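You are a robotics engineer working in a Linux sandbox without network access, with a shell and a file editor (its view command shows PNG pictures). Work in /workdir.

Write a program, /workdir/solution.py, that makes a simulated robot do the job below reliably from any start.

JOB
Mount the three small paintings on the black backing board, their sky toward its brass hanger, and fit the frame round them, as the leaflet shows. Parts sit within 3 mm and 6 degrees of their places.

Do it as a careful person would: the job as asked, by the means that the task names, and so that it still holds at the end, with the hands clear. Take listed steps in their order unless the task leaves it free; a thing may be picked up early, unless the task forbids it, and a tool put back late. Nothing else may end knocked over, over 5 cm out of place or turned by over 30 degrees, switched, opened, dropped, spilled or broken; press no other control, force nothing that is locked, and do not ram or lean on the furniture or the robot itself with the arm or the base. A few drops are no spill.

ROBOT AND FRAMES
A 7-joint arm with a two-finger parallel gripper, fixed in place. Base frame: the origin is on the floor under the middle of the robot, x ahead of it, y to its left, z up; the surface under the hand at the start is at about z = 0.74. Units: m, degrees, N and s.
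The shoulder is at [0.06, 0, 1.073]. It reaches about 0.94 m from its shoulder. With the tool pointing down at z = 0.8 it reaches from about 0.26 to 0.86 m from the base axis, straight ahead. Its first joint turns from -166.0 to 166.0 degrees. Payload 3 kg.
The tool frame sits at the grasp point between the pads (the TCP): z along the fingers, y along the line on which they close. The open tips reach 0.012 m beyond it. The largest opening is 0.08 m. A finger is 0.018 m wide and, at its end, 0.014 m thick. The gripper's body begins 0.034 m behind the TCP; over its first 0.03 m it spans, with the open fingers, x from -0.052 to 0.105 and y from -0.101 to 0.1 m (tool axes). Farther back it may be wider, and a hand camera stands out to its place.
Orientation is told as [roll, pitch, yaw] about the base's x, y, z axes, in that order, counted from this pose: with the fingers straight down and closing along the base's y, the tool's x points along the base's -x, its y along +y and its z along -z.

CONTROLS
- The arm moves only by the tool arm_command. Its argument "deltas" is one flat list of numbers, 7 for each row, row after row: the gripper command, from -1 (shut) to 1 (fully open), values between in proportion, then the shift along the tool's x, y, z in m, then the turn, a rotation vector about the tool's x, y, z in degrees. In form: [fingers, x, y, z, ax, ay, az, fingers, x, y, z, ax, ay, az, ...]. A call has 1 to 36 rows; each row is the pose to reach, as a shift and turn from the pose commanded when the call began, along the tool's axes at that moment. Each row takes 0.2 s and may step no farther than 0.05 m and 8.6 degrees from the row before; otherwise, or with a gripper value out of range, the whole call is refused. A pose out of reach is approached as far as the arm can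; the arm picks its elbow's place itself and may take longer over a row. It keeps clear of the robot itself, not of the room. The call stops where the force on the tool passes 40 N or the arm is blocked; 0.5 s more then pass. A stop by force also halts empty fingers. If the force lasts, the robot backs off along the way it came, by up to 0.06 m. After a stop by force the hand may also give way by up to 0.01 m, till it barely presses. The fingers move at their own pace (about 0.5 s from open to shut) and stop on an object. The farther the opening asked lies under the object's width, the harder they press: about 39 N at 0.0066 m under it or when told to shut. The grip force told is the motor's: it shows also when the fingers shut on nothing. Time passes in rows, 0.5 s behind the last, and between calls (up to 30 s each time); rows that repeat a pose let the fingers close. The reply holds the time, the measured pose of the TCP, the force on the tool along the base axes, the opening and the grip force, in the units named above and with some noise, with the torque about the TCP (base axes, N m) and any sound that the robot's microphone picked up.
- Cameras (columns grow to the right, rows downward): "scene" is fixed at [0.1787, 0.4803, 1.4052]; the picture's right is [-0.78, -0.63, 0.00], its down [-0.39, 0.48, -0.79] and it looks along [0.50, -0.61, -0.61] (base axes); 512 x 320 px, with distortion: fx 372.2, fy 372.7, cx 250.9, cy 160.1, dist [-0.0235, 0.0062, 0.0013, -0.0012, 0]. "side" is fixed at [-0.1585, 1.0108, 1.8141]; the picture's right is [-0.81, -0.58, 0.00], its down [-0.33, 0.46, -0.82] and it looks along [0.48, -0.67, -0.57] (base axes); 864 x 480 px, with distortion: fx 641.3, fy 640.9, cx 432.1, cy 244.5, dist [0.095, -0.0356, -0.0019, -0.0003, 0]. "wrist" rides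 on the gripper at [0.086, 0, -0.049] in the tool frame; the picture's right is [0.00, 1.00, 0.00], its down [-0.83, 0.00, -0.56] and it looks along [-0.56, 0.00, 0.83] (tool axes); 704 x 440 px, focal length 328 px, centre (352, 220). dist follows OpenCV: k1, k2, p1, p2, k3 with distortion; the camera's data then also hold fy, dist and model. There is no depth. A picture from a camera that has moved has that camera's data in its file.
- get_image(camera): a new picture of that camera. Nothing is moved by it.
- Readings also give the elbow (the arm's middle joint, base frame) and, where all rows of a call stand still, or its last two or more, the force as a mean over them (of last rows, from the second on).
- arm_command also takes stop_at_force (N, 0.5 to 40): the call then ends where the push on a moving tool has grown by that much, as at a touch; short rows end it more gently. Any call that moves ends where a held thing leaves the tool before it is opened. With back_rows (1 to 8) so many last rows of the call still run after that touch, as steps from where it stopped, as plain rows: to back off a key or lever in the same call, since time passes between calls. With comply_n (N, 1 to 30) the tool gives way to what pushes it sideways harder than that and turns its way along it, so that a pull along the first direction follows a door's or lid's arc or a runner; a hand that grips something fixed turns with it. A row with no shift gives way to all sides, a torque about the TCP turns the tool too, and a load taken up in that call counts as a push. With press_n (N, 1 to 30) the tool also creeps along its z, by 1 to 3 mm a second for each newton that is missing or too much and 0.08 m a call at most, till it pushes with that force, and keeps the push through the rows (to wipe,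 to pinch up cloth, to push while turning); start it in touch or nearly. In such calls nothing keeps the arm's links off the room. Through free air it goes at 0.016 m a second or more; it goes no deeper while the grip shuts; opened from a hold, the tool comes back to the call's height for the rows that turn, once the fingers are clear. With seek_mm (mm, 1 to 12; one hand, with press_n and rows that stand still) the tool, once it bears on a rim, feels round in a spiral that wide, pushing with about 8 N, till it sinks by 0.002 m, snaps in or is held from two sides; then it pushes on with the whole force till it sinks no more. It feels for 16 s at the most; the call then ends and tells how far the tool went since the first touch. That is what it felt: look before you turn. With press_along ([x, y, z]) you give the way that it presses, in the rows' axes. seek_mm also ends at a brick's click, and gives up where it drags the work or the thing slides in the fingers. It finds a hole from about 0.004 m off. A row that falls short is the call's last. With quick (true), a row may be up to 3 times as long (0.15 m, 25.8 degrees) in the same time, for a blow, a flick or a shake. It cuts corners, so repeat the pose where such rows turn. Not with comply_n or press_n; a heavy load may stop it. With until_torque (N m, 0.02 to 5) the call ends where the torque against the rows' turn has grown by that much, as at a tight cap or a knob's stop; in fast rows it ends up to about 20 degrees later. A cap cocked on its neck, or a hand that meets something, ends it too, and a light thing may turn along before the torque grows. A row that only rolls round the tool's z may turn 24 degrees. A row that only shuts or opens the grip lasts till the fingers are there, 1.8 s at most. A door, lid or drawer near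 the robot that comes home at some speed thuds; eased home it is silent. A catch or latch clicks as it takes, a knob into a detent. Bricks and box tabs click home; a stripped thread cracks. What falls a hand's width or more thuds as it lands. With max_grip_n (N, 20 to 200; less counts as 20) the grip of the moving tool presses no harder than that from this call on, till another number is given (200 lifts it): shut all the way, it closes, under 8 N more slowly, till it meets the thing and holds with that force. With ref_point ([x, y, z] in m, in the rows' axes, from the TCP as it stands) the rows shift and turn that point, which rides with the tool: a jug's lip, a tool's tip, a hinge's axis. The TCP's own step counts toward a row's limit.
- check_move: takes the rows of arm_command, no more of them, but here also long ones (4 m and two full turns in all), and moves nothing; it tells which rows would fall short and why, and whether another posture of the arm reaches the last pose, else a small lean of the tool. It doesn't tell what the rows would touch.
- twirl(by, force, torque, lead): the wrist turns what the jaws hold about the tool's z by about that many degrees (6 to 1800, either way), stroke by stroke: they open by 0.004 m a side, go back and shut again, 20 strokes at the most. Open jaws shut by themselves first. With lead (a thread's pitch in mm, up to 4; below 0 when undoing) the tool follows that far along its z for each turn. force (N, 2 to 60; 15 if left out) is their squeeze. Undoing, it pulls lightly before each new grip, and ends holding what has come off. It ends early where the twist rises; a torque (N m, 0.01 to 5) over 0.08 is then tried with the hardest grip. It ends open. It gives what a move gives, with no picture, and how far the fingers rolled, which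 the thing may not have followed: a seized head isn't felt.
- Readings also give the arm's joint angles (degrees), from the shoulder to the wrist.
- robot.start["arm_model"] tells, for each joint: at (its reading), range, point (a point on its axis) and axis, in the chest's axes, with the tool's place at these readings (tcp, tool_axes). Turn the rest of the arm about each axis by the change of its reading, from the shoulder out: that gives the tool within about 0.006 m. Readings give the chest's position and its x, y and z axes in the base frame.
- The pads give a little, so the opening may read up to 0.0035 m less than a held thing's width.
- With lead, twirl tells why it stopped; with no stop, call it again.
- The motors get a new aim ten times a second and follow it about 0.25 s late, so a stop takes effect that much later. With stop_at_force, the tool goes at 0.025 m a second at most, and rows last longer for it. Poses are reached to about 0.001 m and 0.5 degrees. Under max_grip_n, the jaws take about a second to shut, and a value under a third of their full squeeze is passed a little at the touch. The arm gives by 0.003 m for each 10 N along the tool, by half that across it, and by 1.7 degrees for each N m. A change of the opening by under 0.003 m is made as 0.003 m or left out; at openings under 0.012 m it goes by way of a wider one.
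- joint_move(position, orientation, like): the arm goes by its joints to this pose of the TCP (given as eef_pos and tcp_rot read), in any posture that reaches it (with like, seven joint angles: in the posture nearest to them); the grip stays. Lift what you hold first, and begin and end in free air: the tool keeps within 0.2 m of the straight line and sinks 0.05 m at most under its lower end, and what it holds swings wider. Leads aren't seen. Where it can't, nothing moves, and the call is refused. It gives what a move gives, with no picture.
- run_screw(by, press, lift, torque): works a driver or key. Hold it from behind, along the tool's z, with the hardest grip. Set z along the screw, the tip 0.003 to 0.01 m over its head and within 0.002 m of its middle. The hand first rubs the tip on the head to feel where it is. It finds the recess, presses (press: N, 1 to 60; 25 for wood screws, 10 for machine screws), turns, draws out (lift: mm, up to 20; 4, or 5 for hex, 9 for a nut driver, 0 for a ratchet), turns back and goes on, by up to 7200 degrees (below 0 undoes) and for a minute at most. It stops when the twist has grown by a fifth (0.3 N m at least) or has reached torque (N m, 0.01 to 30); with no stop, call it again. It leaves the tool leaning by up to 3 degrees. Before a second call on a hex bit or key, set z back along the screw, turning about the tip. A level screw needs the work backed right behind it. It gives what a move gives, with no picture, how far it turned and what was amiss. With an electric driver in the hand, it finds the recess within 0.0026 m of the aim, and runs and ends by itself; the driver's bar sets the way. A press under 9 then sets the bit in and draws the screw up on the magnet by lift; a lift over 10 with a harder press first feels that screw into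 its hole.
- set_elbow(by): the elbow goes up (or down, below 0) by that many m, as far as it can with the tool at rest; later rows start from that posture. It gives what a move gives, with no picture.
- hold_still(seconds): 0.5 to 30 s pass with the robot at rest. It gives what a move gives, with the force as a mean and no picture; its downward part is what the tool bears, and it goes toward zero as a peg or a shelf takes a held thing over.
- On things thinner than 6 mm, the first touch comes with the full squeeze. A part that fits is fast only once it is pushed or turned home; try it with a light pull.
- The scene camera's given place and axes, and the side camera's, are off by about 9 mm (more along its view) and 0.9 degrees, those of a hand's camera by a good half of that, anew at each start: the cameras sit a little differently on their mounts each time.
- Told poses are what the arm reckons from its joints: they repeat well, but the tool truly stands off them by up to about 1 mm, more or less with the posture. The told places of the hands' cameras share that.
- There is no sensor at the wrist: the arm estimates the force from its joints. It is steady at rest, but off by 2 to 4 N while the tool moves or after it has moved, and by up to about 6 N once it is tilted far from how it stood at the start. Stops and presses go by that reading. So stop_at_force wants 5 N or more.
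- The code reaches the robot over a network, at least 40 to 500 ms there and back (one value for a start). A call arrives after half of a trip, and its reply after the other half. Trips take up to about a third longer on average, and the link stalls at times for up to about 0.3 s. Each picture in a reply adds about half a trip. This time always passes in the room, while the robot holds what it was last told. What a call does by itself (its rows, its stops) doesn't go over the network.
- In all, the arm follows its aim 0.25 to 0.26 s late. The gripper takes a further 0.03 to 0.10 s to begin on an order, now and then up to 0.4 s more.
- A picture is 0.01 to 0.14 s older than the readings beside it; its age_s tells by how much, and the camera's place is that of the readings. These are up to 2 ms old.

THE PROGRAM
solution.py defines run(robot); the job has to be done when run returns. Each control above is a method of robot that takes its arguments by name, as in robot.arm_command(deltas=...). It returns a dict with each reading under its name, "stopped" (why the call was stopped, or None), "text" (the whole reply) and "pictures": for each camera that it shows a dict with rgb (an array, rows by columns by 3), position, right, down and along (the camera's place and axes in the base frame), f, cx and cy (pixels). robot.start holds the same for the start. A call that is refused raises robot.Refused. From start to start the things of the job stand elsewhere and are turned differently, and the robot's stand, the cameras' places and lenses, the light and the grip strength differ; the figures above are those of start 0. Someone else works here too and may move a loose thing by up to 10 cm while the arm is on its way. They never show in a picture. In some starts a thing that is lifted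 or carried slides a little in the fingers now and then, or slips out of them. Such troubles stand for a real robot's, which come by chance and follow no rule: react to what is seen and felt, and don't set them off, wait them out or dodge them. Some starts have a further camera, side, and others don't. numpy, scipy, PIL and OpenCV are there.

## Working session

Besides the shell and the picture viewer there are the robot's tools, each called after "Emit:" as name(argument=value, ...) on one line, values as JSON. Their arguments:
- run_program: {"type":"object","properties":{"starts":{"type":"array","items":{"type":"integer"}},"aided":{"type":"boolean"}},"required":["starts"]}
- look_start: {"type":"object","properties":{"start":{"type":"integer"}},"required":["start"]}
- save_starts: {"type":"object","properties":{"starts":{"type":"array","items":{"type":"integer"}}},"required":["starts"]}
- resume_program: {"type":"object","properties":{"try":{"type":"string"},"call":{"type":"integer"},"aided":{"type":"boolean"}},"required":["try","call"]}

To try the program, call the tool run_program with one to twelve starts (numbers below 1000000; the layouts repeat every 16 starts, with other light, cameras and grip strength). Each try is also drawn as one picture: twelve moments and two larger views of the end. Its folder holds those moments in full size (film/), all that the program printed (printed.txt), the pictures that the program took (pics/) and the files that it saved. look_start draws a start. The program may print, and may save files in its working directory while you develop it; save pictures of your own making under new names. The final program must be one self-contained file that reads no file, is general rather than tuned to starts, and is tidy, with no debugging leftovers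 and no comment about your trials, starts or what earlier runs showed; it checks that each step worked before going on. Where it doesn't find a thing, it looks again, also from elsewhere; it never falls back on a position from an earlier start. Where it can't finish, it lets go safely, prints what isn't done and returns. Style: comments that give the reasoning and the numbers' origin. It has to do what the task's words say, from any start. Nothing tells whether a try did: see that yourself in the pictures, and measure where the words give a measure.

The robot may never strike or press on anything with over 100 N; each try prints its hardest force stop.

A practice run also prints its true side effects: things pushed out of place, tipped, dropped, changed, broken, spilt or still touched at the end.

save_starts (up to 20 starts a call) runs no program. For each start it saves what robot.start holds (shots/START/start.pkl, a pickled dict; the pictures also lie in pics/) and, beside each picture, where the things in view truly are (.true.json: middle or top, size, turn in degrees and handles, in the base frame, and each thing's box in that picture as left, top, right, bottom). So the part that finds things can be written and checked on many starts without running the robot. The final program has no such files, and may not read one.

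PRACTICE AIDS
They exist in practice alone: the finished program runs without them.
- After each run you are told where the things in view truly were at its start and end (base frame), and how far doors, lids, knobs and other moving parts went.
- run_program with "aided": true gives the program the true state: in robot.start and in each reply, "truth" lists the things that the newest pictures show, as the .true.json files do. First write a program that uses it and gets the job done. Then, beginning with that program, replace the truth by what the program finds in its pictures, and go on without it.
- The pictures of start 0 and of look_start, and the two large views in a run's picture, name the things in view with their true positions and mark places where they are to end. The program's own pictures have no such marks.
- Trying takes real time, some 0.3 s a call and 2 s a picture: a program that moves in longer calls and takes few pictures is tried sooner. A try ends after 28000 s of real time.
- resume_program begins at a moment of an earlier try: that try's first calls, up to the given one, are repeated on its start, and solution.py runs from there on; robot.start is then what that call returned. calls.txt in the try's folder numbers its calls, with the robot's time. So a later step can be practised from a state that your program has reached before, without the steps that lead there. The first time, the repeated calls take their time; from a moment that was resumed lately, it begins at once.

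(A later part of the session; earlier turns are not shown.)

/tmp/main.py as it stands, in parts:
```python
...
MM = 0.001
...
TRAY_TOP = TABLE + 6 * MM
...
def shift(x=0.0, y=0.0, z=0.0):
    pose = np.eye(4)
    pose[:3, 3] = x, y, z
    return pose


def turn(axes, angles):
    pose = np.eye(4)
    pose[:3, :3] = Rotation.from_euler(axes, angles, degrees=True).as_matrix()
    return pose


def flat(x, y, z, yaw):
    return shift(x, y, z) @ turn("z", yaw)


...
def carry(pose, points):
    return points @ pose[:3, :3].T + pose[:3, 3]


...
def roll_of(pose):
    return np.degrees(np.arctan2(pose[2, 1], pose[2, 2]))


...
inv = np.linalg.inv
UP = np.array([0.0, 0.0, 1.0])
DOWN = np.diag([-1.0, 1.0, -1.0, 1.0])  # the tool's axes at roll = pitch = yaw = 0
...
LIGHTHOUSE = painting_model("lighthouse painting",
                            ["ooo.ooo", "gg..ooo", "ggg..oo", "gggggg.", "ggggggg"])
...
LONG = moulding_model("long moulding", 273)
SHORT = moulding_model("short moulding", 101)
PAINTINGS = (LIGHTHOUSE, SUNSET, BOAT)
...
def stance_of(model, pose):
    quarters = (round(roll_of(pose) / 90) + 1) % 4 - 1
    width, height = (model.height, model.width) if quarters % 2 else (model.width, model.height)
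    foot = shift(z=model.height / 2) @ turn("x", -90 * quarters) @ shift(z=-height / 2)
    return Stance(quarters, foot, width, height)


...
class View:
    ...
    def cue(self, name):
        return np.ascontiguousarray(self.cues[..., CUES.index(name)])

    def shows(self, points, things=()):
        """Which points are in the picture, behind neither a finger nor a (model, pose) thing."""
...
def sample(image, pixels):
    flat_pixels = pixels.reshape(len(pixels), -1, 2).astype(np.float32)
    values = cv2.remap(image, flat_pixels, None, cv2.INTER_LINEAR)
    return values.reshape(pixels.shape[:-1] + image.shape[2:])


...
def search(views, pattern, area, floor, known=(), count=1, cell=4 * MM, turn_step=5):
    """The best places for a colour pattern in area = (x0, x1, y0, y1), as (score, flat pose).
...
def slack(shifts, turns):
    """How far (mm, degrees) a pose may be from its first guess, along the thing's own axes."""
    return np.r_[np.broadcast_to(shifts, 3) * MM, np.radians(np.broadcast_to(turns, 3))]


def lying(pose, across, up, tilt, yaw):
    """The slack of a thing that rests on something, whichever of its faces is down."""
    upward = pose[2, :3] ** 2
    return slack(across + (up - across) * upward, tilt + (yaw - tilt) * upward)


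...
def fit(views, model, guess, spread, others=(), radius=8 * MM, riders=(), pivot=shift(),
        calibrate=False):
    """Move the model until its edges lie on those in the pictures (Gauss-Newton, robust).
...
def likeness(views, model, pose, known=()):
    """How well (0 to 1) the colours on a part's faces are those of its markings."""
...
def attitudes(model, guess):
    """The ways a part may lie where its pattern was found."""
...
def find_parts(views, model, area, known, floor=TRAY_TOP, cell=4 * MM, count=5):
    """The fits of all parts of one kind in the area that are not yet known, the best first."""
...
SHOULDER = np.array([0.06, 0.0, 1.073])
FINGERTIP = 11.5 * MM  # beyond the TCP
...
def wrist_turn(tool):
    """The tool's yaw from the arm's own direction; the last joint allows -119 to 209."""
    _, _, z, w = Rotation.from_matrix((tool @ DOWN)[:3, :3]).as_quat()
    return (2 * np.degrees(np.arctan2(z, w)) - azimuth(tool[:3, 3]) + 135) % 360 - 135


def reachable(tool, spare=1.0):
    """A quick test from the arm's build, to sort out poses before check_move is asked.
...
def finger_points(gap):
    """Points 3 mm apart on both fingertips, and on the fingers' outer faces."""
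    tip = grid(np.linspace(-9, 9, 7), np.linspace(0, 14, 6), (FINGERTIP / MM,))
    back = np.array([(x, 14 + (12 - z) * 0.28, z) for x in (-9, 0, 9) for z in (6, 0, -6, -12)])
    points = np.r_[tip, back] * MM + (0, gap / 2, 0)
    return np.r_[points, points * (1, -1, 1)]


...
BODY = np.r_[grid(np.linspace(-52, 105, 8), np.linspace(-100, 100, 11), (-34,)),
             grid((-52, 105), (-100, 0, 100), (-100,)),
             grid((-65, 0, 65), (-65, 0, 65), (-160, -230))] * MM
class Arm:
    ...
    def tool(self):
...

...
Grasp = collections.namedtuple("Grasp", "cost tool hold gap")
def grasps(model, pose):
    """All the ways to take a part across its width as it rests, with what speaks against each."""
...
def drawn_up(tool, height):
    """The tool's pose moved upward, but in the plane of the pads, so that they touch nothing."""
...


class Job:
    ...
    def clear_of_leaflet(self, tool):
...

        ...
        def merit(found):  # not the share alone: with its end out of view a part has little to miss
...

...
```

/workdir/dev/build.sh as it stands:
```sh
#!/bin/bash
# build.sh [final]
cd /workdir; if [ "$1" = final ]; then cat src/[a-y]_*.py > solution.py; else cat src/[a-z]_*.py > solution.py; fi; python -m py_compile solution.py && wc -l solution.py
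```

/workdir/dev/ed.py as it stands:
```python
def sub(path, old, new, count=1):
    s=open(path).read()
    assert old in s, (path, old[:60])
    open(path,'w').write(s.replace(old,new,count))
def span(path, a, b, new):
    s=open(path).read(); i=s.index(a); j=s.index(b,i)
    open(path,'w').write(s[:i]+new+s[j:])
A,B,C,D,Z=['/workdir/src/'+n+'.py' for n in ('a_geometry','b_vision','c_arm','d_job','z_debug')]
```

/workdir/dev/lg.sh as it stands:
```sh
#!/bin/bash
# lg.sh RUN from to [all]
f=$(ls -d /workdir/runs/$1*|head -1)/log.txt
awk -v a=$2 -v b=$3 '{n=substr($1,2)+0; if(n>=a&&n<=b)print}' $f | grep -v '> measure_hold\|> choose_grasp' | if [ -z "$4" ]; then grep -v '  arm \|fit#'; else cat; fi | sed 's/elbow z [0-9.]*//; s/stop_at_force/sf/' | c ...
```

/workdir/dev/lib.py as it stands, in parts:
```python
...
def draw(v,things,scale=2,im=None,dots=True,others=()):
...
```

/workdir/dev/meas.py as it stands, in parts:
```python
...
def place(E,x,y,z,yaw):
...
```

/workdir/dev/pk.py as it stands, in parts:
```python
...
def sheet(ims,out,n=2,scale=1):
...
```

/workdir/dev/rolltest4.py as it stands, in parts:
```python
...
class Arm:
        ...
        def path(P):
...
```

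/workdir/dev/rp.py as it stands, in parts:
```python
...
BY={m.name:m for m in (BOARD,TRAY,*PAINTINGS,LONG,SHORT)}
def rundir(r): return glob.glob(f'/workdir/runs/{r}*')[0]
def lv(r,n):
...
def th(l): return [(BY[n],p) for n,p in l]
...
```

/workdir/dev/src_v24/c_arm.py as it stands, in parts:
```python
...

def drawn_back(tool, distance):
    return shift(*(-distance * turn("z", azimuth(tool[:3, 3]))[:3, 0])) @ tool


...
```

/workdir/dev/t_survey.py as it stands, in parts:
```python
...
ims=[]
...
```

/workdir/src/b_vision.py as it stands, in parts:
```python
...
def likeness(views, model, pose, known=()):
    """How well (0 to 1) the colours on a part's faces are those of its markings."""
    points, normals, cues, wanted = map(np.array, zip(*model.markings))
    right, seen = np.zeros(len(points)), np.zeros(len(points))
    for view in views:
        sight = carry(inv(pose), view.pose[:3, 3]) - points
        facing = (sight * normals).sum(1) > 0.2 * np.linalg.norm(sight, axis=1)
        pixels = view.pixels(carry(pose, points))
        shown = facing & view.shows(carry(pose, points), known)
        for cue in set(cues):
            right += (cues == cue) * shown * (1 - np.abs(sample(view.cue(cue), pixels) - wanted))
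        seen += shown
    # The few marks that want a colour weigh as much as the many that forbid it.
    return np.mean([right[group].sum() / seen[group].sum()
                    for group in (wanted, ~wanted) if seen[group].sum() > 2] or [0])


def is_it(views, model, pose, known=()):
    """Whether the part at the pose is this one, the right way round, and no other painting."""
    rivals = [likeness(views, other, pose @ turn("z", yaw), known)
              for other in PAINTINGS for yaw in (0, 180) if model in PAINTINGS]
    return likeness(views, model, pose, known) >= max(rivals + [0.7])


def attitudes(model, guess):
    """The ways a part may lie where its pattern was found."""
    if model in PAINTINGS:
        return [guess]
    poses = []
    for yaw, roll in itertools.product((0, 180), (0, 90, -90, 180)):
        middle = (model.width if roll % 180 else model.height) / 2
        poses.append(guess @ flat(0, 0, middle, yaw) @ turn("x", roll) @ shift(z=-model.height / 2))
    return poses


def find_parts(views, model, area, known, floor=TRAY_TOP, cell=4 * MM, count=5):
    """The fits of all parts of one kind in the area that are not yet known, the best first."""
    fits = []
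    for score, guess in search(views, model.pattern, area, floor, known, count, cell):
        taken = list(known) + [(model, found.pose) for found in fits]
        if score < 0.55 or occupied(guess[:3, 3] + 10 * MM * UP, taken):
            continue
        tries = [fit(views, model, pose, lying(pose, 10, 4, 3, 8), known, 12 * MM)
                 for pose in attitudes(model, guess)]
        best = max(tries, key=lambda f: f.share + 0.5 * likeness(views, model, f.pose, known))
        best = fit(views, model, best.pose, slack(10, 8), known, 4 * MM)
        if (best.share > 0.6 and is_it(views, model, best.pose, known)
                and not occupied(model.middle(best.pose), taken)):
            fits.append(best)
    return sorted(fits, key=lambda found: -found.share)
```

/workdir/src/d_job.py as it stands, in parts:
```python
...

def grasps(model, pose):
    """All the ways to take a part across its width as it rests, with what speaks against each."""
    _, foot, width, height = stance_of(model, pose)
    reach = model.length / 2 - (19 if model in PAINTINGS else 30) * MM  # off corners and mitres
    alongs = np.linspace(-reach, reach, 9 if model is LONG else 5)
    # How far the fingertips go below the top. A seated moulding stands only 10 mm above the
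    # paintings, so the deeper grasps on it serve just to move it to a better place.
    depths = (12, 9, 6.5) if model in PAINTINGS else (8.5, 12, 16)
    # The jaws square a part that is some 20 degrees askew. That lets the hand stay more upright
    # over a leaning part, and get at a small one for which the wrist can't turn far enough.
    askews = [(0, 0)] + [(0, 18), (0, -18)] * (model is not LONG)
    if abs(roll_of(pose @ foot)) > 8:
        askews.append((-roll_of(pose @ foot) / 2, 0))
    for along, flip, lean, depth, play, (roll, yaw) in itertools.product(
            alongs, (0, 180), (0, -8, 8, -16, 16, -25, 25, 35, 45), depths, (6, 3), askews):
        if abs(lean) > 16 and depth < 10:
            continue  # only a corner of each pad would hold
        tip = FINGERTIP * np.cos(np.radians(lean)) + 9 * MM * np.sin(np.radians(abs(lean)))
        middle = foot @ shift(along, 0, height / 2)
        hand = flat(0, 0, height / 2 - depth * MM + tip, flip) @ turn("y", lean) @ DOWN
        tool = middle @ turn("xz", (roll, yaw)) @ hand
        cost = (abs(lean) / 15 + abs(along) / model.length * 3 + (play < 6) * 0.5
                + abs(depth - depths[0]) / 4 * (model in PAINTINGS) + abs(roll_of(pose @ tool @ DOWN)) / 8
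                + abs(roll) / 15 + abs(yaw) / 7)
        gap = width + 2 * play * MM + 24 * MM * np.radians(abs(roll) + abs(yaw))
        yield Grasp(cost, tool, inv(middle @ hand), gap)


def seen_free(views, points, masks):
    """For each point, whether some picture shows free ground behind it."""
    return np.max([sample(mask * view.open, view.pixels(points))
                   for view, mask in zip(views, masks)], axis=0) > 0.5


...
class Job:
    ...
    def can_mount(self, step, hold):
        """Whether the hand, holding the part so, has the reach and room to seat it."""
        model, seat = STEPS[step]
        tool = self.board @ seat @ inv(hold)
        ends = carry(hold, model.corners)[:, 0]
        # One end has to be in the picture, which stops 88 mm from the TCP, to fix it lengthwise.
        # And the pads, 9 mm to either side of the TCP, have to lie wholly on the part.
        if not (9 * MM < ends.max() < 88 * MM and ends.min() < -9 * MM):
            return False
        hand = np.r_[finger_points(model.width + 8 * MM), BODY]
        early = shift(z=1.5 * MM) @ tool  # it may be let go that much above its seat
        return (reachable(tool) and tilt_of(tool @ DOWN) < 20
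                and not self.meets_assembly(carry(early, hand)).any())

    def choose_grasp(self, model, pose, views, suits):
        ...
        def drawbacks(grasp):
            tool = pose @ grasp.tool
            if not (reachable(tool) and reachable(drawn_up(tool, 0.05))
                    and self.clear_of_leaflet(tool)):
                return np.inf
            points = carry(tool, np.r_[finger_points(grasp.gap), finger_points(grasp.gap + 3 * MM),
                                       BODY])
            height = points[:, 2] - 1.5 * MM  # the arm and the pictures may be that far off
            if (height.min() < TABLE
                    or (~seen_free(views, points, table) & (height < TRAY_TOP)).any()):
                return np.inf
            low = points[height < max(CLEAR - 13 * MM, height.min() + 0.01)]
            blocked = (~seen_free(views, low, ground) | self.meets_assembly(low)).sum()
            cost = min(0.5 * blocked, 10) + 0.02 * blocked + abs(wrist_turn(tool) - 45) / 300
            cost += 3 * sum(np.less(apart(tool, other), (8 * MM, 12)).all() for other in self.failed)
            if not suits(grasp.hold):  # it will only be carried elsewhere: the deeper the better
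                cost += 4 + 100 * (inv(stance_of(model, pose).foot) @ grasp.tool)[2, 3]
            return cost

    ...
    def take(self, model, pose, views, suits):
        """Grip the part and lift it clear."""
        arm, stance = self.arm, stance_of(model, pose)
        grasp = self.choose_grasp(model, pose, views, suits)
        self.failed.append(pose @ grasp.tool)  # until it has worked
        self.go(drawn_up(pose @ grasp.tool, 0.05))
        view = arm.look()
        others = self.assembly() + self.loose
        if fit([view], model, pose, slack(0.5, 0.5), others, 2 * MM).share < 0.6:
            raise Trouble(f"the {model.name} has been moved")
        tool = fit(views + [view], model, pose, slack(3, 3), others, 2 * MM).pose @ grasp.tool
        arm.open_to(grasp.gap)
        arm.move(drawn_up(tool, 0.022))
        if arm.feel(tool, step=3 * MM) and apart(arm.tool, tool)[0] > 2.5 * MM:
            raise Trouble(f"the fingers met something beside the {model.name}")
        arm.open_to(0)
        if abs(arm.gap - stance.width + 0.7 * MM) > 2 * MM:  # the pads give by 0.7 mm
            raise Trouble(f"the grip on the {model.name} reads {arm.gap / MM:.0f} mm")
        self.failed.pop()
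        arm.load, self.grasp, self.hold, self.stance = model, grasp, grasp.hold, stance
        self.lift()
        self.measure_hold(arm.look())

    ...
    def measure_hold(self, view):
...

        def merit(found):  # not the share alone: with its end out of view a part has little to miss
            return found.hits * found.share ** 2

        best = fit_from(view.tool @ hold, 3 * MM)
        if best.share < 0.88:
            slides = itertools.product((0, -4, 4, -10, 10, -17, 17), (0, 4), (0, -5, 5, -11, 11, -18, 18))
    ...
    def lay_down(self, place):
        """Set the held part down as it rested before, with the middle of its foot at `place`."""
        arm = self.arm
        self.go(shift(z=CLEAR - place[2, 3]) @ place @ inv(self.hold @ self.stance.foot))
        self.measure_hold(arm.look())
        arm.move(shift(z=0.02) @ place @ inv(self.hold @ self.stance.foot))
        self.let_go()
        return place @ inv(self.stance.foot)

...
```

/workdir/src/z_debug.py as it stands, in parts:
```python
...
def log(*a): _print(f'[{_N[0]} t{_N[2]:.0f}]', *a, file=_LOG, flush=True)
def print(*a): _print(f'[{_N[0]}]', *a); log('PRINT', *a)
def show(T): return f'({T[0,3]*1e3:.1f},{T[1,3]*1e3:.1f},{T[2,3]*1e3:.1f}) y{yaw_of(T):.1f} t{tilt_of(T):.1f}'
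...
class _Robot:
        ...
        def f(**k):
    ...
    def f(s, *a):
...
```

View /tmp/a.png

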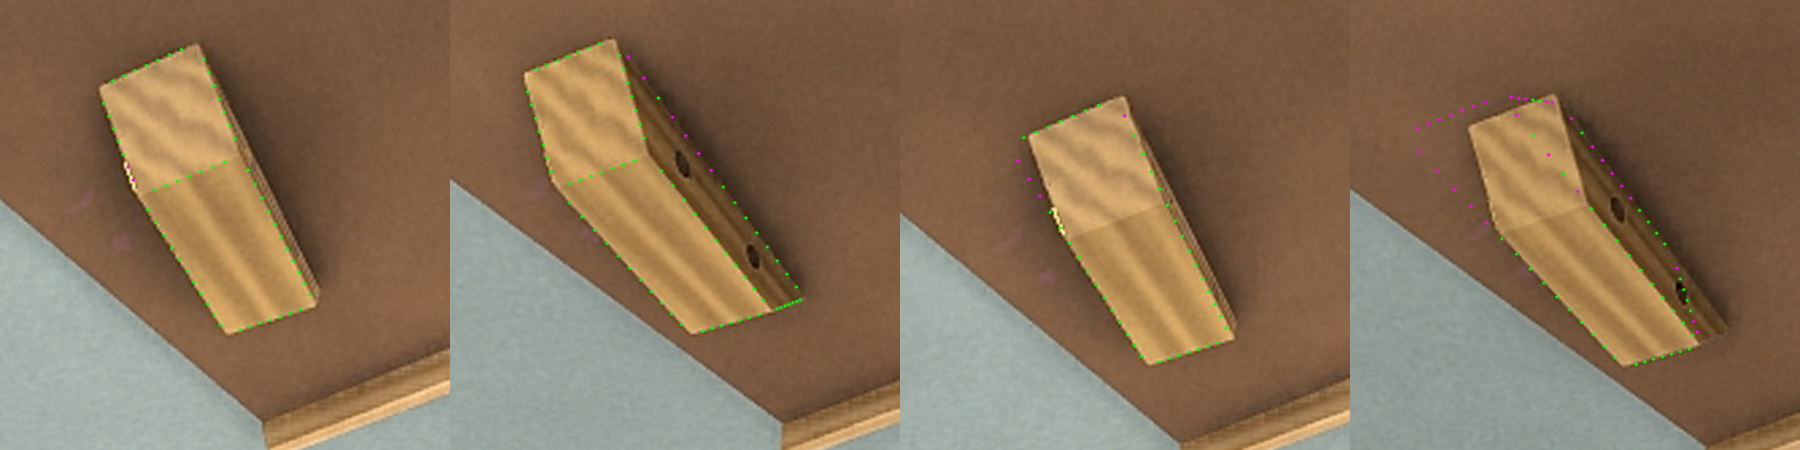

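```bash
cd /workdir && W=150 dev/lg.sh 024_start37 96 216 | grep -v 'inspect\|do_step\|> ' | head -30; W=150 dev/lg.sh 024_start37 141 147 all | grep -v fit; python - <<'E'
import sys; sys.path.insert(0,'/workdir/dev')
from rp import *
r='024_start37'
ns=sorted(int(f[-7:-4]) for f in glob.glob(rundir(r)+'/v*.pkl')); print([n for n in ns if 96<n<220])
E
```

```text
[96 t181] PRINT Setback: the sailing boat painting slipped out of the fingers.
[135 t252] < survey long m(733.6,-395.5,746.7) y-0.2 t0.3; long m(715.9,28.3,748.3) y-1.9 t1.7; short (629.9,185.5,746.4) y-144.5 t0.3; short (786.9,-
[140 t260] < examine (607.8,60.0,760.2) y-169.4 t34.4 roll 34
[141 t260] < choose_grasp cost 5.9 [ 0.   4.2 21.5] [ 12.3  26.7 176.4] gap 0.0692
[147 t272] PRINT Setback: the grip on the sailing boat painting reads 0 mm.
[158 t291] < survey sailin(603.5,88.2,748.1) y-171.1 t2.9; long m(733.2,-395.8,745.9) y-0.0 t0.3; long m(713.8,32.7,747.8) y-2.3 t1.5; short (630.2,19
[163 t302] < examine (603.4,88.0,745.9) y-172.1 t0.1 roll 0
[164 t302] < choose_grasp cost 11.5 [-8.   0.  15.5] [  0.   0. 180.] gap 0.0620
[169 t312] PRINT Setback: the fingers met something beside the sailing boat painting.
[180 t332] < survey sailin(603.9,87.7,748.7) y-171.6 t3.8; long m(733.6,-395.8,746.1) y-0.2 t0.3; long m(714.3,31.9,747.5) y-2.2 t0.6; short (630.0,19
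[185 t343] < examine (603.7,87.8,745.5) y-172.0 t0.2 roll -0
[186 t343] < choose_grasp cost 11.6 [-16.    0.   15.5] [  0.   0. 180.] gap 0.0620
[191 t352] PRINT Setback: the fingers met something beside the sailing boat painting.
[202 t372] < survey sailin(603.2,88.1,750.1) y-171.5 t1.4; long m(733.2,-396.2,746.0) y0.0 t0.3; long m(714.3,31.6,747.4) y-2.0 t0.3; short (630.0,191
[207 t383] < examine (603.3,88.0,746.0) y-172.0 t0.1 roll -0
[208 t383] < choose_grasp cost 10.5 [16.   0.  19.6] [ 11.3  -1.8 161.6] gap 0.0635
[216 t398] < measure_hold [19.7 -0.2 19.5] [-0.3  8.  -1.1] part (606.5,82.7,789.6) y171.2 t0.1
[141 t260] < choose_grasp cost 5.9 [ 0.   4.2 21.5] [ 12.3  26.7 176.4] gap 0.0692
[142 t264]   arm 10  [0.6031, 0.0842, 0.8304] [-17.1, -7.6, 12.8] F [0.0, 0.1, 2.5] gap 0.0794   
[144 t266]   arm 2  [0.6031, 0.0841, 0.8304] [-17.1, -7.6, 12.8] F [0.2, 0.2, 2.5] gap 0.0695   
[145 t268]   arm 3  [0.6055, 0.0751, 0.8024] [-17.5, -7.8, 13.2] F [1.5, -0.1, 2.9] gap 0.0695   
[146 t270]   arm 8 {'sf': 8} [0.6064, 0.0687, 0.7801] [-17.6, -7.8, 13.2] F [2.4, 0.2, 2.5] gap 0.0695   
[147 t272]   arm 2  [0.606, 0.0691, 0.7801] [-17.4, -7.8, 13.0] F [-0.8, -0.3, 2.3] gap 0.0   
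[147 t272] PRINT Setback: the grip on the sailing boat painting reads 0 mm.
[101, 103, 105, 107, 109, 111, 113, 115, 117, 119, 121, 123, 125, 127, 129, 131, 133, 135, 138, 140, 143, 152, 154, 156, 158, 161, 163, 166, 174, 176, 178, 180, 183, 185, 188, 196, 198, 200, 202, 205, 207, 210, 216, 218]
```

```bash
cd /workdir && python dev/rp.py 024_start37 v138 v140 v163 v166
```

```text
(no output)
```

View /tmp/a.png

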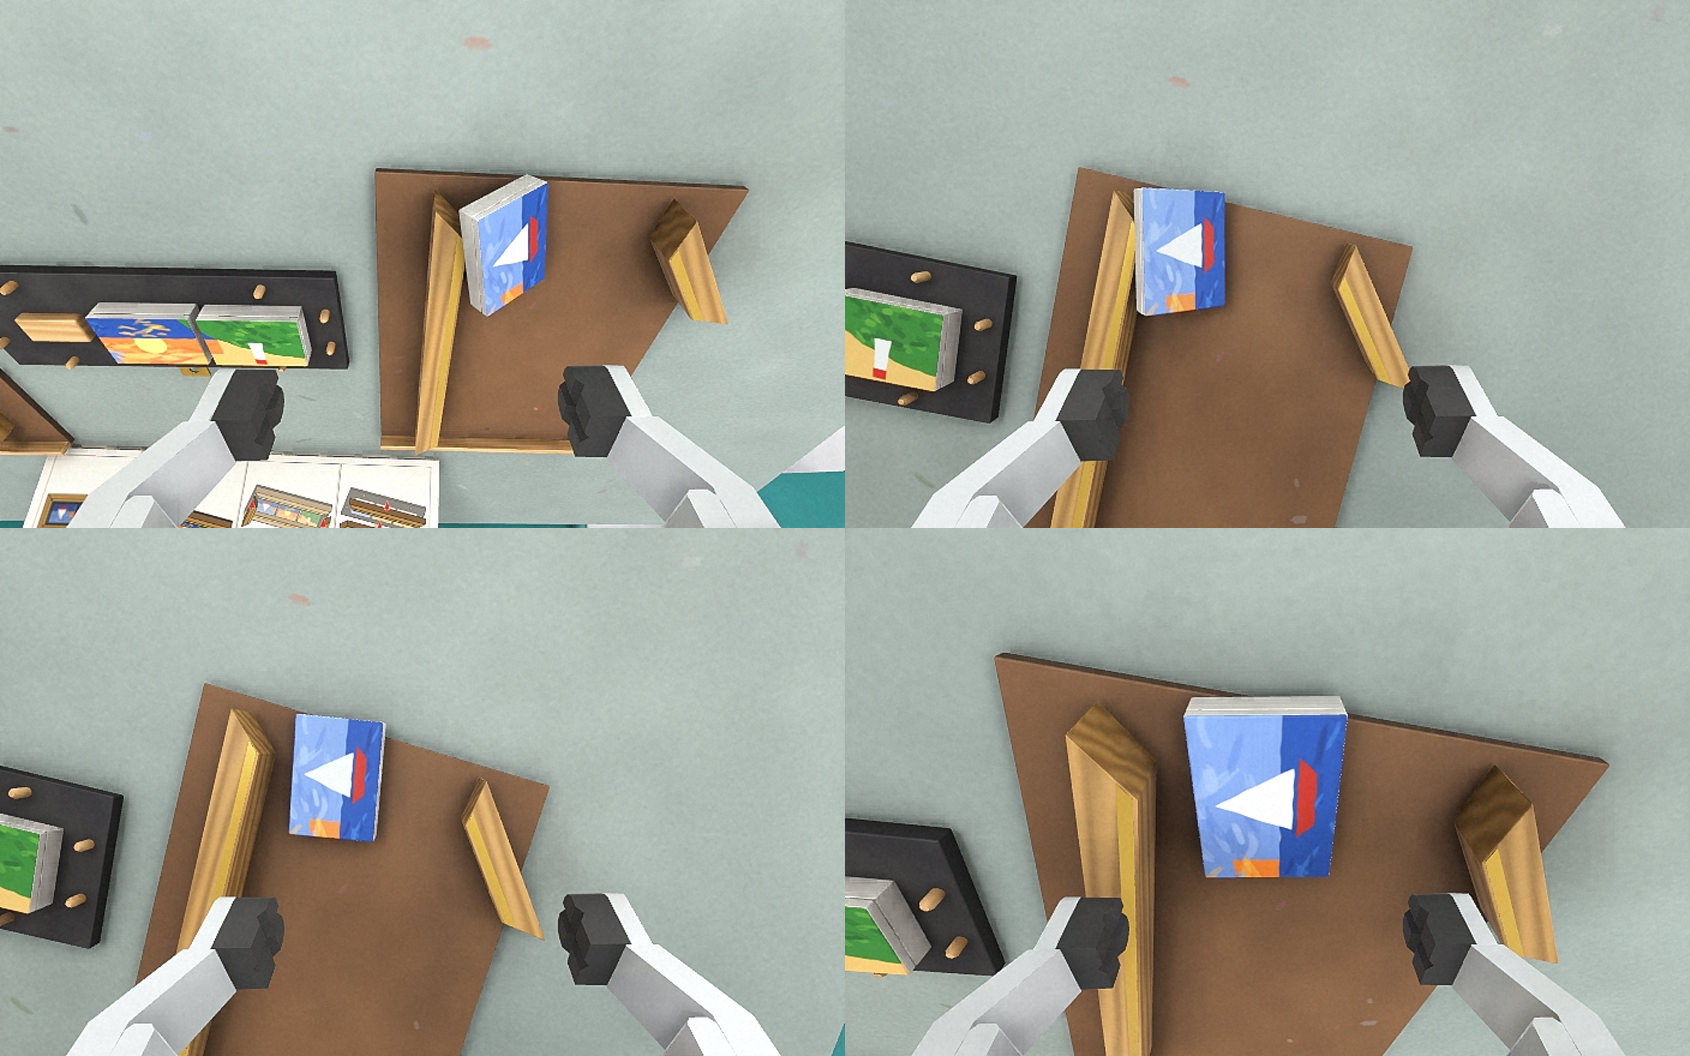

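```bash
cd /workdir && cat > /tmp/e.py <<'E'
import sys; sys.path.insert(0,'/workdir/dev')
from ed import *
span(D,"def grasps(model","def seen_free",'''def grasps(model, pose, crosswise=False):
    """The ways to take a part across its width as it rests, with what speaks against each."""
    _, foot, width, height = stance_of(model, pose)
    length = model.length
    if crosswise:
        foot, length, width = foot @ turn("z", 90), width, length
    elif model in PAINTINGS:  # if its long sides are hemmed in, its ends may be free
        yield from grasps(model, pose, True)
    reach = length / 2 - (19 if model in PAINTINGS else 30) * MM  # off corners and mitres
    alongs = np.linspace(-reach, reach, 9 if model is LONG else 5)
    # How far the fingertips go below the top. A seated moulding stands only 10 mm above the
    # paintings, so the deeper grasps on it serve just to move it to a better place.
    depths = (12, 9, 6.5) if model in PAINTINGS else (8.5, 12, 16)
    # The jaws square a part that is askew. That lets the hand stay more upright over a leaning
    # part, and lean away from the robot for a far one, whichever way that one lies.
    askews = [(0, 0, 6), (0, 0, 3)]  # roll, yaw and the play (mm) beside each pad
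    if model is not LONG:
        askews += [(0, yaw, 3) for yaw in (-50, -34, -18, 18, 34, 50)]
    if abs(roll_of(pose @ foot)) > 8:
        askews += [(-roll_of(pose @ foot) / 2, 0, play) for play in (6, 3)]
    for flip, lean, depth, (roll, yaw, play) in itertools.product(
            (0, 180), (0, -8, 8, -16, 16, -25, 25, 35, 45), depths, askews):
        slant = np.radians(abs(roll) + abs(yaw))
        gap = width / np.cos(slant) + 28 * MM * np.tan(slant) + 2 * play * MM
        if gap > 0.082 or (abs(lean) > 16 and depth < 10):  # or only the pads' corners would hold
            continue
        tip = FINGERTIP * np.cos(np.radians(lean)) + 9 * MM * np.sin(np.radians(abs(lean)))
        hand = flat(0, 0, height / 2 - depth * MM + tip, flip) @ turn("y", lean) @ DOWN
        askew = turn("xz", (roll, yaw)) @ hand
        cost = (abs(lean) / 15 + abs(roll) / 15 + abs(yaw) / 9 + (play < 6) * 0.5 + 2 * crosswise
                + abs(depth - depths[0]) / 4 * (model in PAINTINGS)
                + abs(roll_of(pose @ foot @ askew @ DOWN)) / 8)
        for along in alongs:
            middle = foot @ shift(along, 0, height / 2)
            yield Grasp(cost + 3 * abs(along) / length, middle @ askew, inv(middle @ hand),
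                        min(gap, 0.08))


def gripped_width(model, hold):
    return np.ptp(carry(hold, model.corners)[:, 1])


''')
sub(D,"finger_points(model.width + 8 * MM), BODY]","finger_points(gripped_width(model, hold) + 8 * MM), BODY]")
sub(D,"        if abs(arm.gap - stance.width + 0.7 * MM) > 2 * MM:  # the pads give by 0.7 mm\n","        if abs(arm.gap - gripped_width(model, grasp.hold)) > 2.5 * MM:\n")
sub(D,"        arm, stance = self.arm, stance_of(model, pose)\n        grasp =","        arm = self.arm\n        grasp =")
sub(D,"        arm.load, self.grasp, self.hold, self.stance = model, grasp, grasp.hold, stance","        arm.load, self.grasp, self.hold = model, grasp, grasp.hold\n        self.stance = stance_of(model, pose)")
sub(C,"def drawn_back(",'''def strain(tool):
    """About how near (0 to 1) the last joint comes to its ends; 1 and more is past them.

    That joint turns with the forearm as seen along the tool. At full stretch the forearm comes
    from some 0.33 m above the shoulder, unless the arm swings its elbow aside.
    """
    x, y, _ = tool[:3, :3].T @ (SHOULDER + 0.33 * UP - tool[:3, 3] + 0.207 * tool[:3, 2])
    return abs((np.degrees(np.arctan2(y, x)) + 135) % 360 - 180) / 164


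def drawn_back(''')
sub(D,"""            if not (reachable(tool) and reachable(drawn_up(tool, 0.05))
                    and self.clear_of_leaflet(tool)):""","""            if not (reachable(tool, 0.35) and reachable(drawn_up(tool, 0.05), 0.35)
                    and self.clear_of_leaflet(tool)):""")
sub(D,"            cost = min(0.5 * blocked, 10) + 0.02 * blocked + abs(wrist_turn(tool) - 45) / 300\n",
"""            cost = min(0.5 * blocked, 10) + 0.02 * blocked + 3 * (not reachable(tool))
            cost += np.interp(strain(tool), (0, 0.9, 1), (0, 0.5, 4))
""")
span(B,"def attitudes","def find_parts",'''def attitudes(model, guess, rolls, alongs):
    """The ways a part may lie where its pattern was found: a moulding rolled, or end for end."""
    if model in PAINTINGS:
        return [guess @ turn("x", roll) for roll in rolls if abs(roll) < 45]
    poses = []
    for yaw, roll, along in itertools.product((0, 180), rolls, alongs):
        rolled = turn("x", roll) @ shift(z=-model.height / 2)
        poses.append(guess @ flat(along, 0, -carry(rolled, model.corners)[:, 2].min(), yaw) @ rolled)
    return poses


''')
span(B,"        tries = [fit(views","        if (best.share > 0.6",'''        tries = []
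        # First as if it lay on one of its faces; if that fits only in part, leaning as well.
        for rolls, alongs in (((0, 90, -90, 180), (0,)), (range(-150, 181, 30), (-0.012, 0.012))):
            rough = [fit(views, model, pose, lying(pose, 10, 4, 3, 8), known, 12 * MM)
                     for pose in attitudes(model, guess, rolls, alongs)]
            tries += [fit(views, model, found.pose, slack(10, 8), known, 4 * MM)
                      for found in sorted(rough, key=merit)[-3:]]
            best = max(tries, key=merit)
            if not 0.45 < best.share < 0.85:
                break
''')
sub(B,'''    fits = []
    for score, guess in search(views, model.pattern''','''    def merit(found):
        return found.share + 0.5 * likeness(views, model, found.pose, known)

    fits = []
    for score, guess in search(views, model.pattern''')
E
python /tmp/e.py && dev/build.sh && export PYTHONPATH=$PYTHONPATH:dev && cat > /tmp/o.py <<'E'
from rp import *
def ex(r,c,name):
    F=fits(r); f=[f for f in F if f['call']==c and f['model']==name][0]; V=[lv(r,n) for n in f['views']]; M=BY[name]
    x,y=M.middle(f['guess'])[:2]; t=time.time()
    out=find_parts(V,M,(x-.13,x+.13,y-.13,y+.13),th(f['others']),TRAY_TOP,3*MM)
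    print(r,c,[(show(g.pose),round(roll_of(g.pose)),round(g.share,2)) for g in out],round(time.time()-t,1))
ex('024_start37',401,'short moulding'); ex('024_start37',393,'short moulding'); ex('024_start37',140,'sailing boat painting')
import re
for l in open(rundir('024_start33')+'/log.txt'):
    m=re.match(r'\[(\d+) .*< examine (.*)',l)
    if m and 210<int(m[1])<290: print('old',m[2]); ex('024_start33',int(m[1]),'long moulding')
for M in (LIGHTHOUSE,LONG,SHORT):
    t=time.time(); g=list(grasps(M,flat(.6,0,.746,0))); print(len(g),time.time()-t)
E
python /tmp/o.py;  python dev/t_survey.py > /tmp/s.txt 2>&1; awk '{printf "%s|", $0} /^[0-9.]+$/{print ""}' /tmp/s.txt | sed -E 's/tilt //g; s/\|[0-9]+ /|/g; s/ +/ /g' | cut -c1-260
```

```text
1498 solution.py
024_start37 401 [('(781.2,-511.9,755.6) yaw -11.0 tilt 89.2', 89, np.float64(0.93))] 8.5
024_start37 393 [('(781.2,-511.8,755.9) yaw -11.0 tilt 89.3', 89, np.float64(0.94))] 6.0
024_start37 140 [('(607.8,60.0,760.2) yaw -169.4 tilt 34.4', 34, np.float64(0.97))] 0.3
old (560.6,-142.0,777.8) y90.1 t155.1 roll -155
024_start33 228 [('(560.7,-141.9,777.7) yaw 90.1 tilt 155.1', -155, np.float64(0.84))] 4.0
old (550.7,-143.3,784.4) y90.1 t178.3 roll -178
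024_start33 236 [('(560.8,-142.1,777.9) yaw 90.1 tilt 155.0', -155, np.float64(0.85))] 3.9
old (560.7,-142.5,777.9) y90.2 t154.7 roll -155
024_start33 253 [('(560.6,-142.5,777.8) yaw 90.2 tilt 154.9', -155, np.float64(0.84))] 3.8
old (550.7,-143.4,784.6) y90.1 t178.8 roll -179
024_start33 261 [('(560.9,-142.3,778.0) yaw 90.1 tilt 154.9', -155, np.float64(0.85))] 3.8
old (549.6,-142.2,754.0) y-89.9 t25.3 roll -25
024_start33 278 [('(561.0,-142.2,777.8) yaw 90.2 tilt 154.5', -154, np.float64(0.82))] 3.9
1140 0.02484583854675293
828 0.013646841049194336
1840 0.03778886795043945
17 lighth [0.98 d0.9 a1 1/0]|sunset [0.95 d2.4 a1 1/0]|sailin [0.98 d1.3 a1 1/0]|long m [0.96 d1.0 a2 2/0] [0.94 d0.2 a0 0/0]|short [0.98 d3.4 a3 3/6] [0.89 d1.0 a2 2/0]|4.5|
19 lighth [1.00 d3.0 a5 5/0]|sunset [0.94 d3.4 a1 1/0]|sailin [0.97 d2.3 a1 1/0]|long m [0.93 d2.2 a2 2/0] [0.92 d1.8 a2 2/0]|short [1.00 d1.0 a2 2/0] [0.99 d1.2 a1 1/0]|4.2|
21 lighth [0.98 d9.6 a6 6/0]|sunset [0.91 d2.8 a2 1/0]|sailin [0.98 d2.4 a3 3/0]|long m [0.87 d0.6 a3 3/0] [0.87 d2.2 a1 1/0]|short [0.92 d3.1 a1 1/0] [0.78 d1.6 a2 2/0]|8.2|
22 lighth [0.98 d2.3 a7 7/7]|sunset [0.95 d3.2 a2 2/0]|sailin [0.91 d4.1 a1 1/0]|long m [0.95 d1.9 a1 1/0] [0.86 d1.4 a1 1/0]|short [1.00 d2.9 a2 2/0] [0.94 d0.7 a1 1/0]|7.0|
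23 lighth [0.86 d3.3 a2 2/0]|sunset [0.89 d1.7 a2 2/0]|sailin [0.89 d4.5 a2 1/0]|long m [0.93 d3.6 a1 1/0] [0.86 d3.3 a3 3/0]|short [0.86 d4.1 a8 8/9] [0.86 d2.7 a2 2/0]|6.5|
24 lighth [0.93 d4.0 a3 3/0]|sunset [0.95 d3.7 a2 2/0]|sailin [0.98 d2.1 a1 1/0]|long m [0.93 d5.8 a5 5/0] [0.83 d2.2 a2 2/0]|short [0.96 d2.6 a6 6/9] [0.77 d18.6 a174 150/0]|7.7|
25 lighth [0.95 d4.2 a2 2/0]|sunset [0.88 d4.5 a3 3/0]|sailin [0.92 d1.1 a1 1/0]|long m [0.86 d2.1 a2 2/0] [0.85 d1.4 a1 1/0]|short [0.98 d5.1 a1 1/0] [0.92 d14.3 a30 30/0]|8.8|
26 lighth [0.95 d4.1 a4 4/0]|sunset [0.91 d1.7 a2 2/0]|sailin [0.91 d10.0 a3 3/0]|long m [0.92 d11.6 a5 5/0] [0.92 d6.8 a1 0/0]|short [1.00 d1.4 a2 2/0] [0.76 d3.5 a1 1/0]|6.3|
29 lighth [0.93 d3.9 a3 3/0]|sunset [0.94 d3.6 a1 1/0]|sailin [0.98 d2.6 a2 2/0]|long m [0.99 d2.6 a2 2/2] [0.87 d5.4 a9 9/0]|short [1.00 d2.2 a1 1/0] [0.97 d1.4 a1 1/0]|4.6|
31 lighth [0.98 d1.5 a2 2/0]|sunset [0.94 d3.5 a2 1/0]|sailin [0.97 d1.5 a1 1/0]|long m [0.95 d7.0 a6 6/0] [0.92 d2.8 a4 4/0]|short [0.90 d23.2 a91 91/90] [0.74 d12.3 a29 29/0]|6.5|
```

```bash
cd /workdir && export PYTHONPATH=$PYTHONPATH:dev && cat > /tmp/o.py <<'E'
from rp import *
r='024_start33'; c=228; name='long moulding'
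F=fits(r); f=[f for f in F if f['call']==c and f['model']==name][0]; V=[lv(r,n) for n in f['views']]; M=BY[name]; K=th(f['others'])
P=flat(.5607,-.1419,.7777,90.1)@turn('x',-155); Q=P@shift(z=.0264)@turn('y',180)
ims=[]
for T in (P,Q):
    g=fit(V,M,T,slack(3,3),K,3*MM); print(show(g.pose),roll_of(g.pose),g.share,likeness(V,M,g.pose,K))
ims=[draw(v,[(M,g.pose)],1.5,others=K) for v in V]+[cv2.resize((np.dstack([v.cue('gilt')]*2+[v.cue('wood')])*255).astype(np.uint8),None,fx=1.5,fy=1.5) for v in V]
sheet(ims,'/tmp/a.png',2,.8)
E
python /tmp/o.py
```

```text
(560.6,-141.9,777.7) yaw 90.1 tilt 155.2 -155.16245856933173 0.8436213991769548 0.8425112598472171
(549.6,-141.9,753.6) yaw -90.0 tilt 24.4 -24.37848729350625 0.760797342192691 0.7999294615454144
```

View /tmp/a.png

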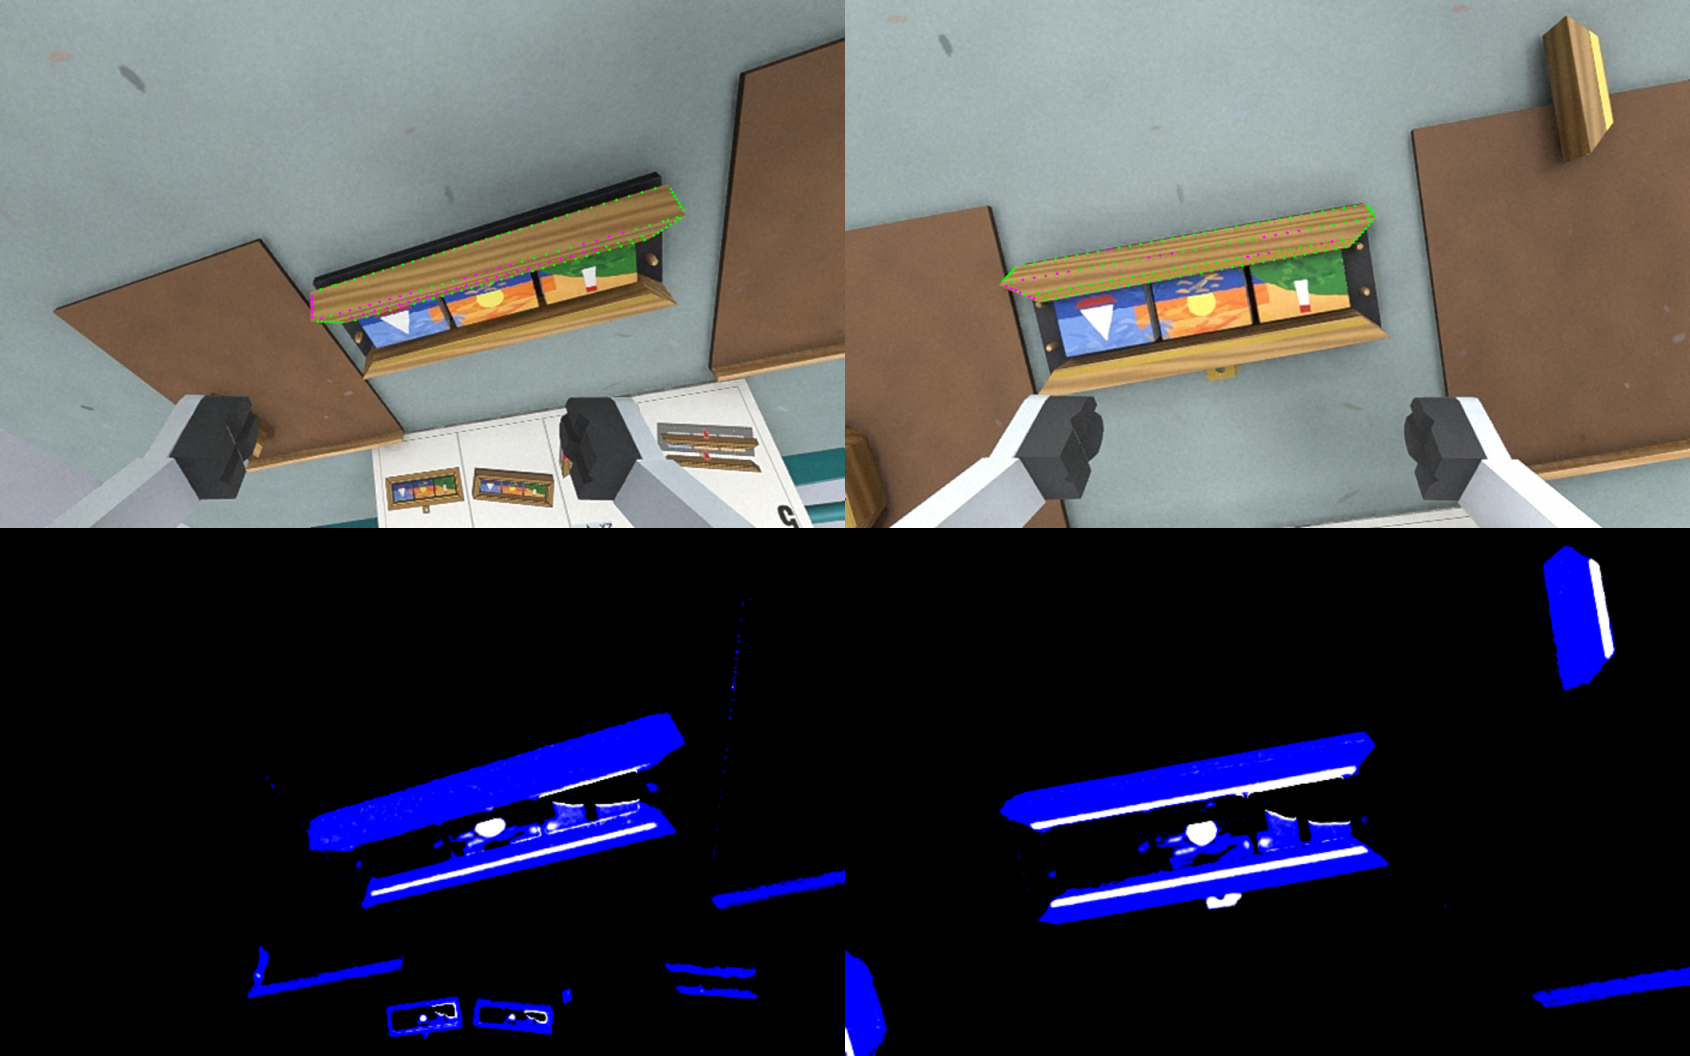

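```bash
cd /workdir && cat > /tmp/e.py <<'E'
import sys; sys.path.insert(0,'/workdir/dev')
from ed import *
span(B,"    right, seen = np.zeros(len(points))","def is_it",'''    found = np.full(len(points), -1.0)
    for view in views:  # glare can wash a colour out in one view, so the best view counts
        sight = carry(inv(pose), view.pose[:3, 3]) - points
        facing = (sight * normals).sum(1) > 0.2 * np.linalg.norm(sight, axis=1)
        pixels = view.pixels(carry(pose, points))
        shown = facing & view.shows(carry(pose, points), known)
        for cue in set(cues):
            marks = shown & (cues == cue)
            found[marks] = np.maximum(found, sample(view.cue(cue), pixels))[marks]
    seen = found >= 0
    if seen.sum() < 3:
        return 0
    # A whole strip of gilt that is missing, or in the wrong place, takes half off a moulding.
    right = found[seen & wanted].mean() if (seen & wanted).sum() > 2 else 1
    if wanted.all():
        return right
    return 0.5 + 0.5 * right - 0.5 * found[seen & ~wanted].sum() / wanted.sum()


''')
sub(B,"""        return found.share + 0.5 * likeness(views, model, found.pose, known)
""","""        leaning = abs((roll_of(found.pose) + 45) % 90 - 45) > 15  # rare, so it needs more proof
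        return found.share + 0.5 * likeness(views, model, found.pose, known) - 0.08 * leaning
""")
E
python /tmp/e.py; export PYTHONPATH=$PYTHONPATH:dev && cat > dev/t_exam.py <<'E'
"""redo every logged examine; print those that differ or are weak"""
from rp import *
import re
for r in sys.argv[1:]:
    F=fits(r); n=0
    for l in open(rundir(r)+'/log.txt'):
        m=re.match(r'\[(\d+) .*> examine (.*)',l)
        if m: name=m[2]
        m=re.match(r'\[(\d+) .*< examine \(([-\d.]+),([-\d.]+),([-\d.]+)\) y(\S+) t\S+ roll (\S+)',l)
        if not m: continue
        c=int(m[1]); n+=1
        if r=='024_start37' and c>420: break
        f=[f for f in F if f['call']==c and f['model']==name][0]; V=[lv(r,k) for k in f['views']]; M=BY[name]; K=th(f['others'])
        p=np.array([float(m[k]) for k in (2,3,4)])*MM; x,y=p[:2]; t=time.time()
        out=find_parts(V,M,(x-.13,x+.13,y-.13,y+.13),K,TRAY_TOP,3*MM)
        g=min(out,key=lambda g:np.linalg.norm(g.pose[:3,3]-p)) if out else None
        if g is None or np.linalg.norm(g.pose[:3,3]-p)>MM or g.share<.85 or len(out)>1 or likeness(V,M,g.pose,K)<.85:
            print(r,c,name[:5],'old',np.round(p*1e3),m[5],m[6],'new',[(show(g.pose)[:-9],round(roll_of(g.pose)),round(float(g.share),2),round(float(likeness(V,M,g.pose,K)),2)) for g in out],round(time.time()-t,1))
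    print(r,n)
E
(python dev/t_exam.py 024_start33 024_start37 023_start47 023_start38 024_start39 024_start40 > /tmp/x.txt 2>&1 &  sleep 2; python dev/t_survey.py > /tmp/s.txt 2>&1; wait); cut -c1-230 /tmp/x.txt; awk '{printf "%s|", $0} /^[0-9.]+$/{print ""}' /tmp/s.txt | sed -E 's/tilt //g; s/\|[0-9]+ /|/g; s/ +/ /g; s/lighth.*long m//' | cut -c1-260
```

```text
024_start33 228 long  old [ 561. -142.  778.] 90.1 -155 new [('(550.5,-144.5,784.5) yaw -90.6 t', 178, 0.71, 0.97)] 24.0
024_start33 236 long  old [ 551. -143.  784.] 90.1 -178 new [('(549.6,-142.1,753.9) yaw -89.9 ', -25, 0.79, 0.98)] 4.8
024_start33 253 long  old [ 561. -143.  778.] 90.2 -155 new [('(549.5,-142.4,753.8) yaw -89.9 ', -25, 0.77, 0.99)] 5.4
024_start33 261 long  old [ 551. -143.  785.] 90.1 -179 new [('(549.8,-142.2,754.0) yaw -89.9 ', -25, 0.79, 0.99)] 4.9
024_start33 278 long  old [ 550. -142.  754.] -89.9 -25 new [('(549.7,-142.1,753.8) yaw -89.9 ', -25, 0.74, 1.0)] 5.5
024_start33 14
024_start37 86 saili old [597.  87. 746.] 164.5 1 new [('(597.2,86.7,745.9) yaw 164.5', 1, 0.84, 0.98)] 0.7
024_start37 393 short old [ 765. -508.  757.] 167.1 -88 new [('(781.2,-511.8,755.9) yaw -11.0 ', 89, 0.94, 1.0)] 4.0
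024_start37 401 short old [ 764. -509.  756.] 167.8 -88 new [('(781.2,-511.9,755.6) yaw -11.0 ', 89, 0.93, 1.0)] 7.4
024_start37 17
023_start47 10
023_start38 130 long  old [ 691. -333.  747.] 1.8 0 new [('(678.8,-333.7,746.6) yaw 2.1', 0, 0.88, 1.0)] 0.9
023_start38 152 long  old [ 491. -272.  740.] 59.7 1 new [('(491.0,-271.3,740.3) yaw 59.6', 1, 0.84, 1.0)] 4.8
023_start38 9
024_start39 8
024_start40 292 long  old [734.  34. 746.] -0.1 0 new [('(734.0,34.6,746.7) yaw -0.1', 1, 0.85, 1.0)] 4.4
024_start40 12
17  [0.96 d1.0 a2 2/0] [0.94 d0.2 a0 0/0]|short [0.98 d3.4 a3 3/6] [0.89 d1.0 a2 2/0]|6.9|
19  [0.93 d2.2 a2 2/0] [0.92 d1.8 a2 2/0]|short [1.00 d1.0 a2 2/0] [0.99 d1.2 a1 1/0]|5.5|
21  [0.87 d0.6 a3 3/0] [0.87 d2.2 a1 1/0]|short [0.92 d3.1 a1 1/0] [0.78 d1.6 a2 2/0]|10.3|
22  [0.95 d1.9 a1 1/0] [0.86 d1.4 a1 1/0]|short [1.00 d2.9 a2 2/0] [0.94 d0.7 a1 1/0]|9.8|
23  [0.93 d3.6 a1 1/0] [0.86 d3.3 a3 3/0]|short [0.86 d4.1 a8 8/9] [0.86 d2.7 a2 2/0]|9.4|
24  [0.93 d5.8 a5 5/0] [0.83 d2.2 a2 2/0]|short [0.96 d2.6 a6 6/9] [0.72 d1.3 a2 2/0]|10.9|
25  [0.86 d2.1 a2 2/0] [0.85 d1.4 a1 1/0]|short [0.98 d5.1 a1 1/0] [0.92 d14.3 a30 30/0]|12.1|
26  [0.92 d11.6 a5 5/0] [0.92 d6.8 a1 0/0]|short [1.00 d1.4 a2 2/0] [0.76 d3.5 a1 1/0]|8.3|
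29  [0.99 d2.6 a2 2/2] [0.87 d5.4 a9 9/0]|short [1.00 d2.2 a1 1/0] [0.97 d1.4 a1 1/0]|6.5|
31  [0.95 d7.0 a6 6/0] [0.92 d2.8 a4 4/0]|short [0.90 d23.2 a91 91/90] [0.75 d17.3 a7 7/0]|9.1|
```

```bash
cd /workdir && dev/build.sh
```

```text
1504 solution.py
```

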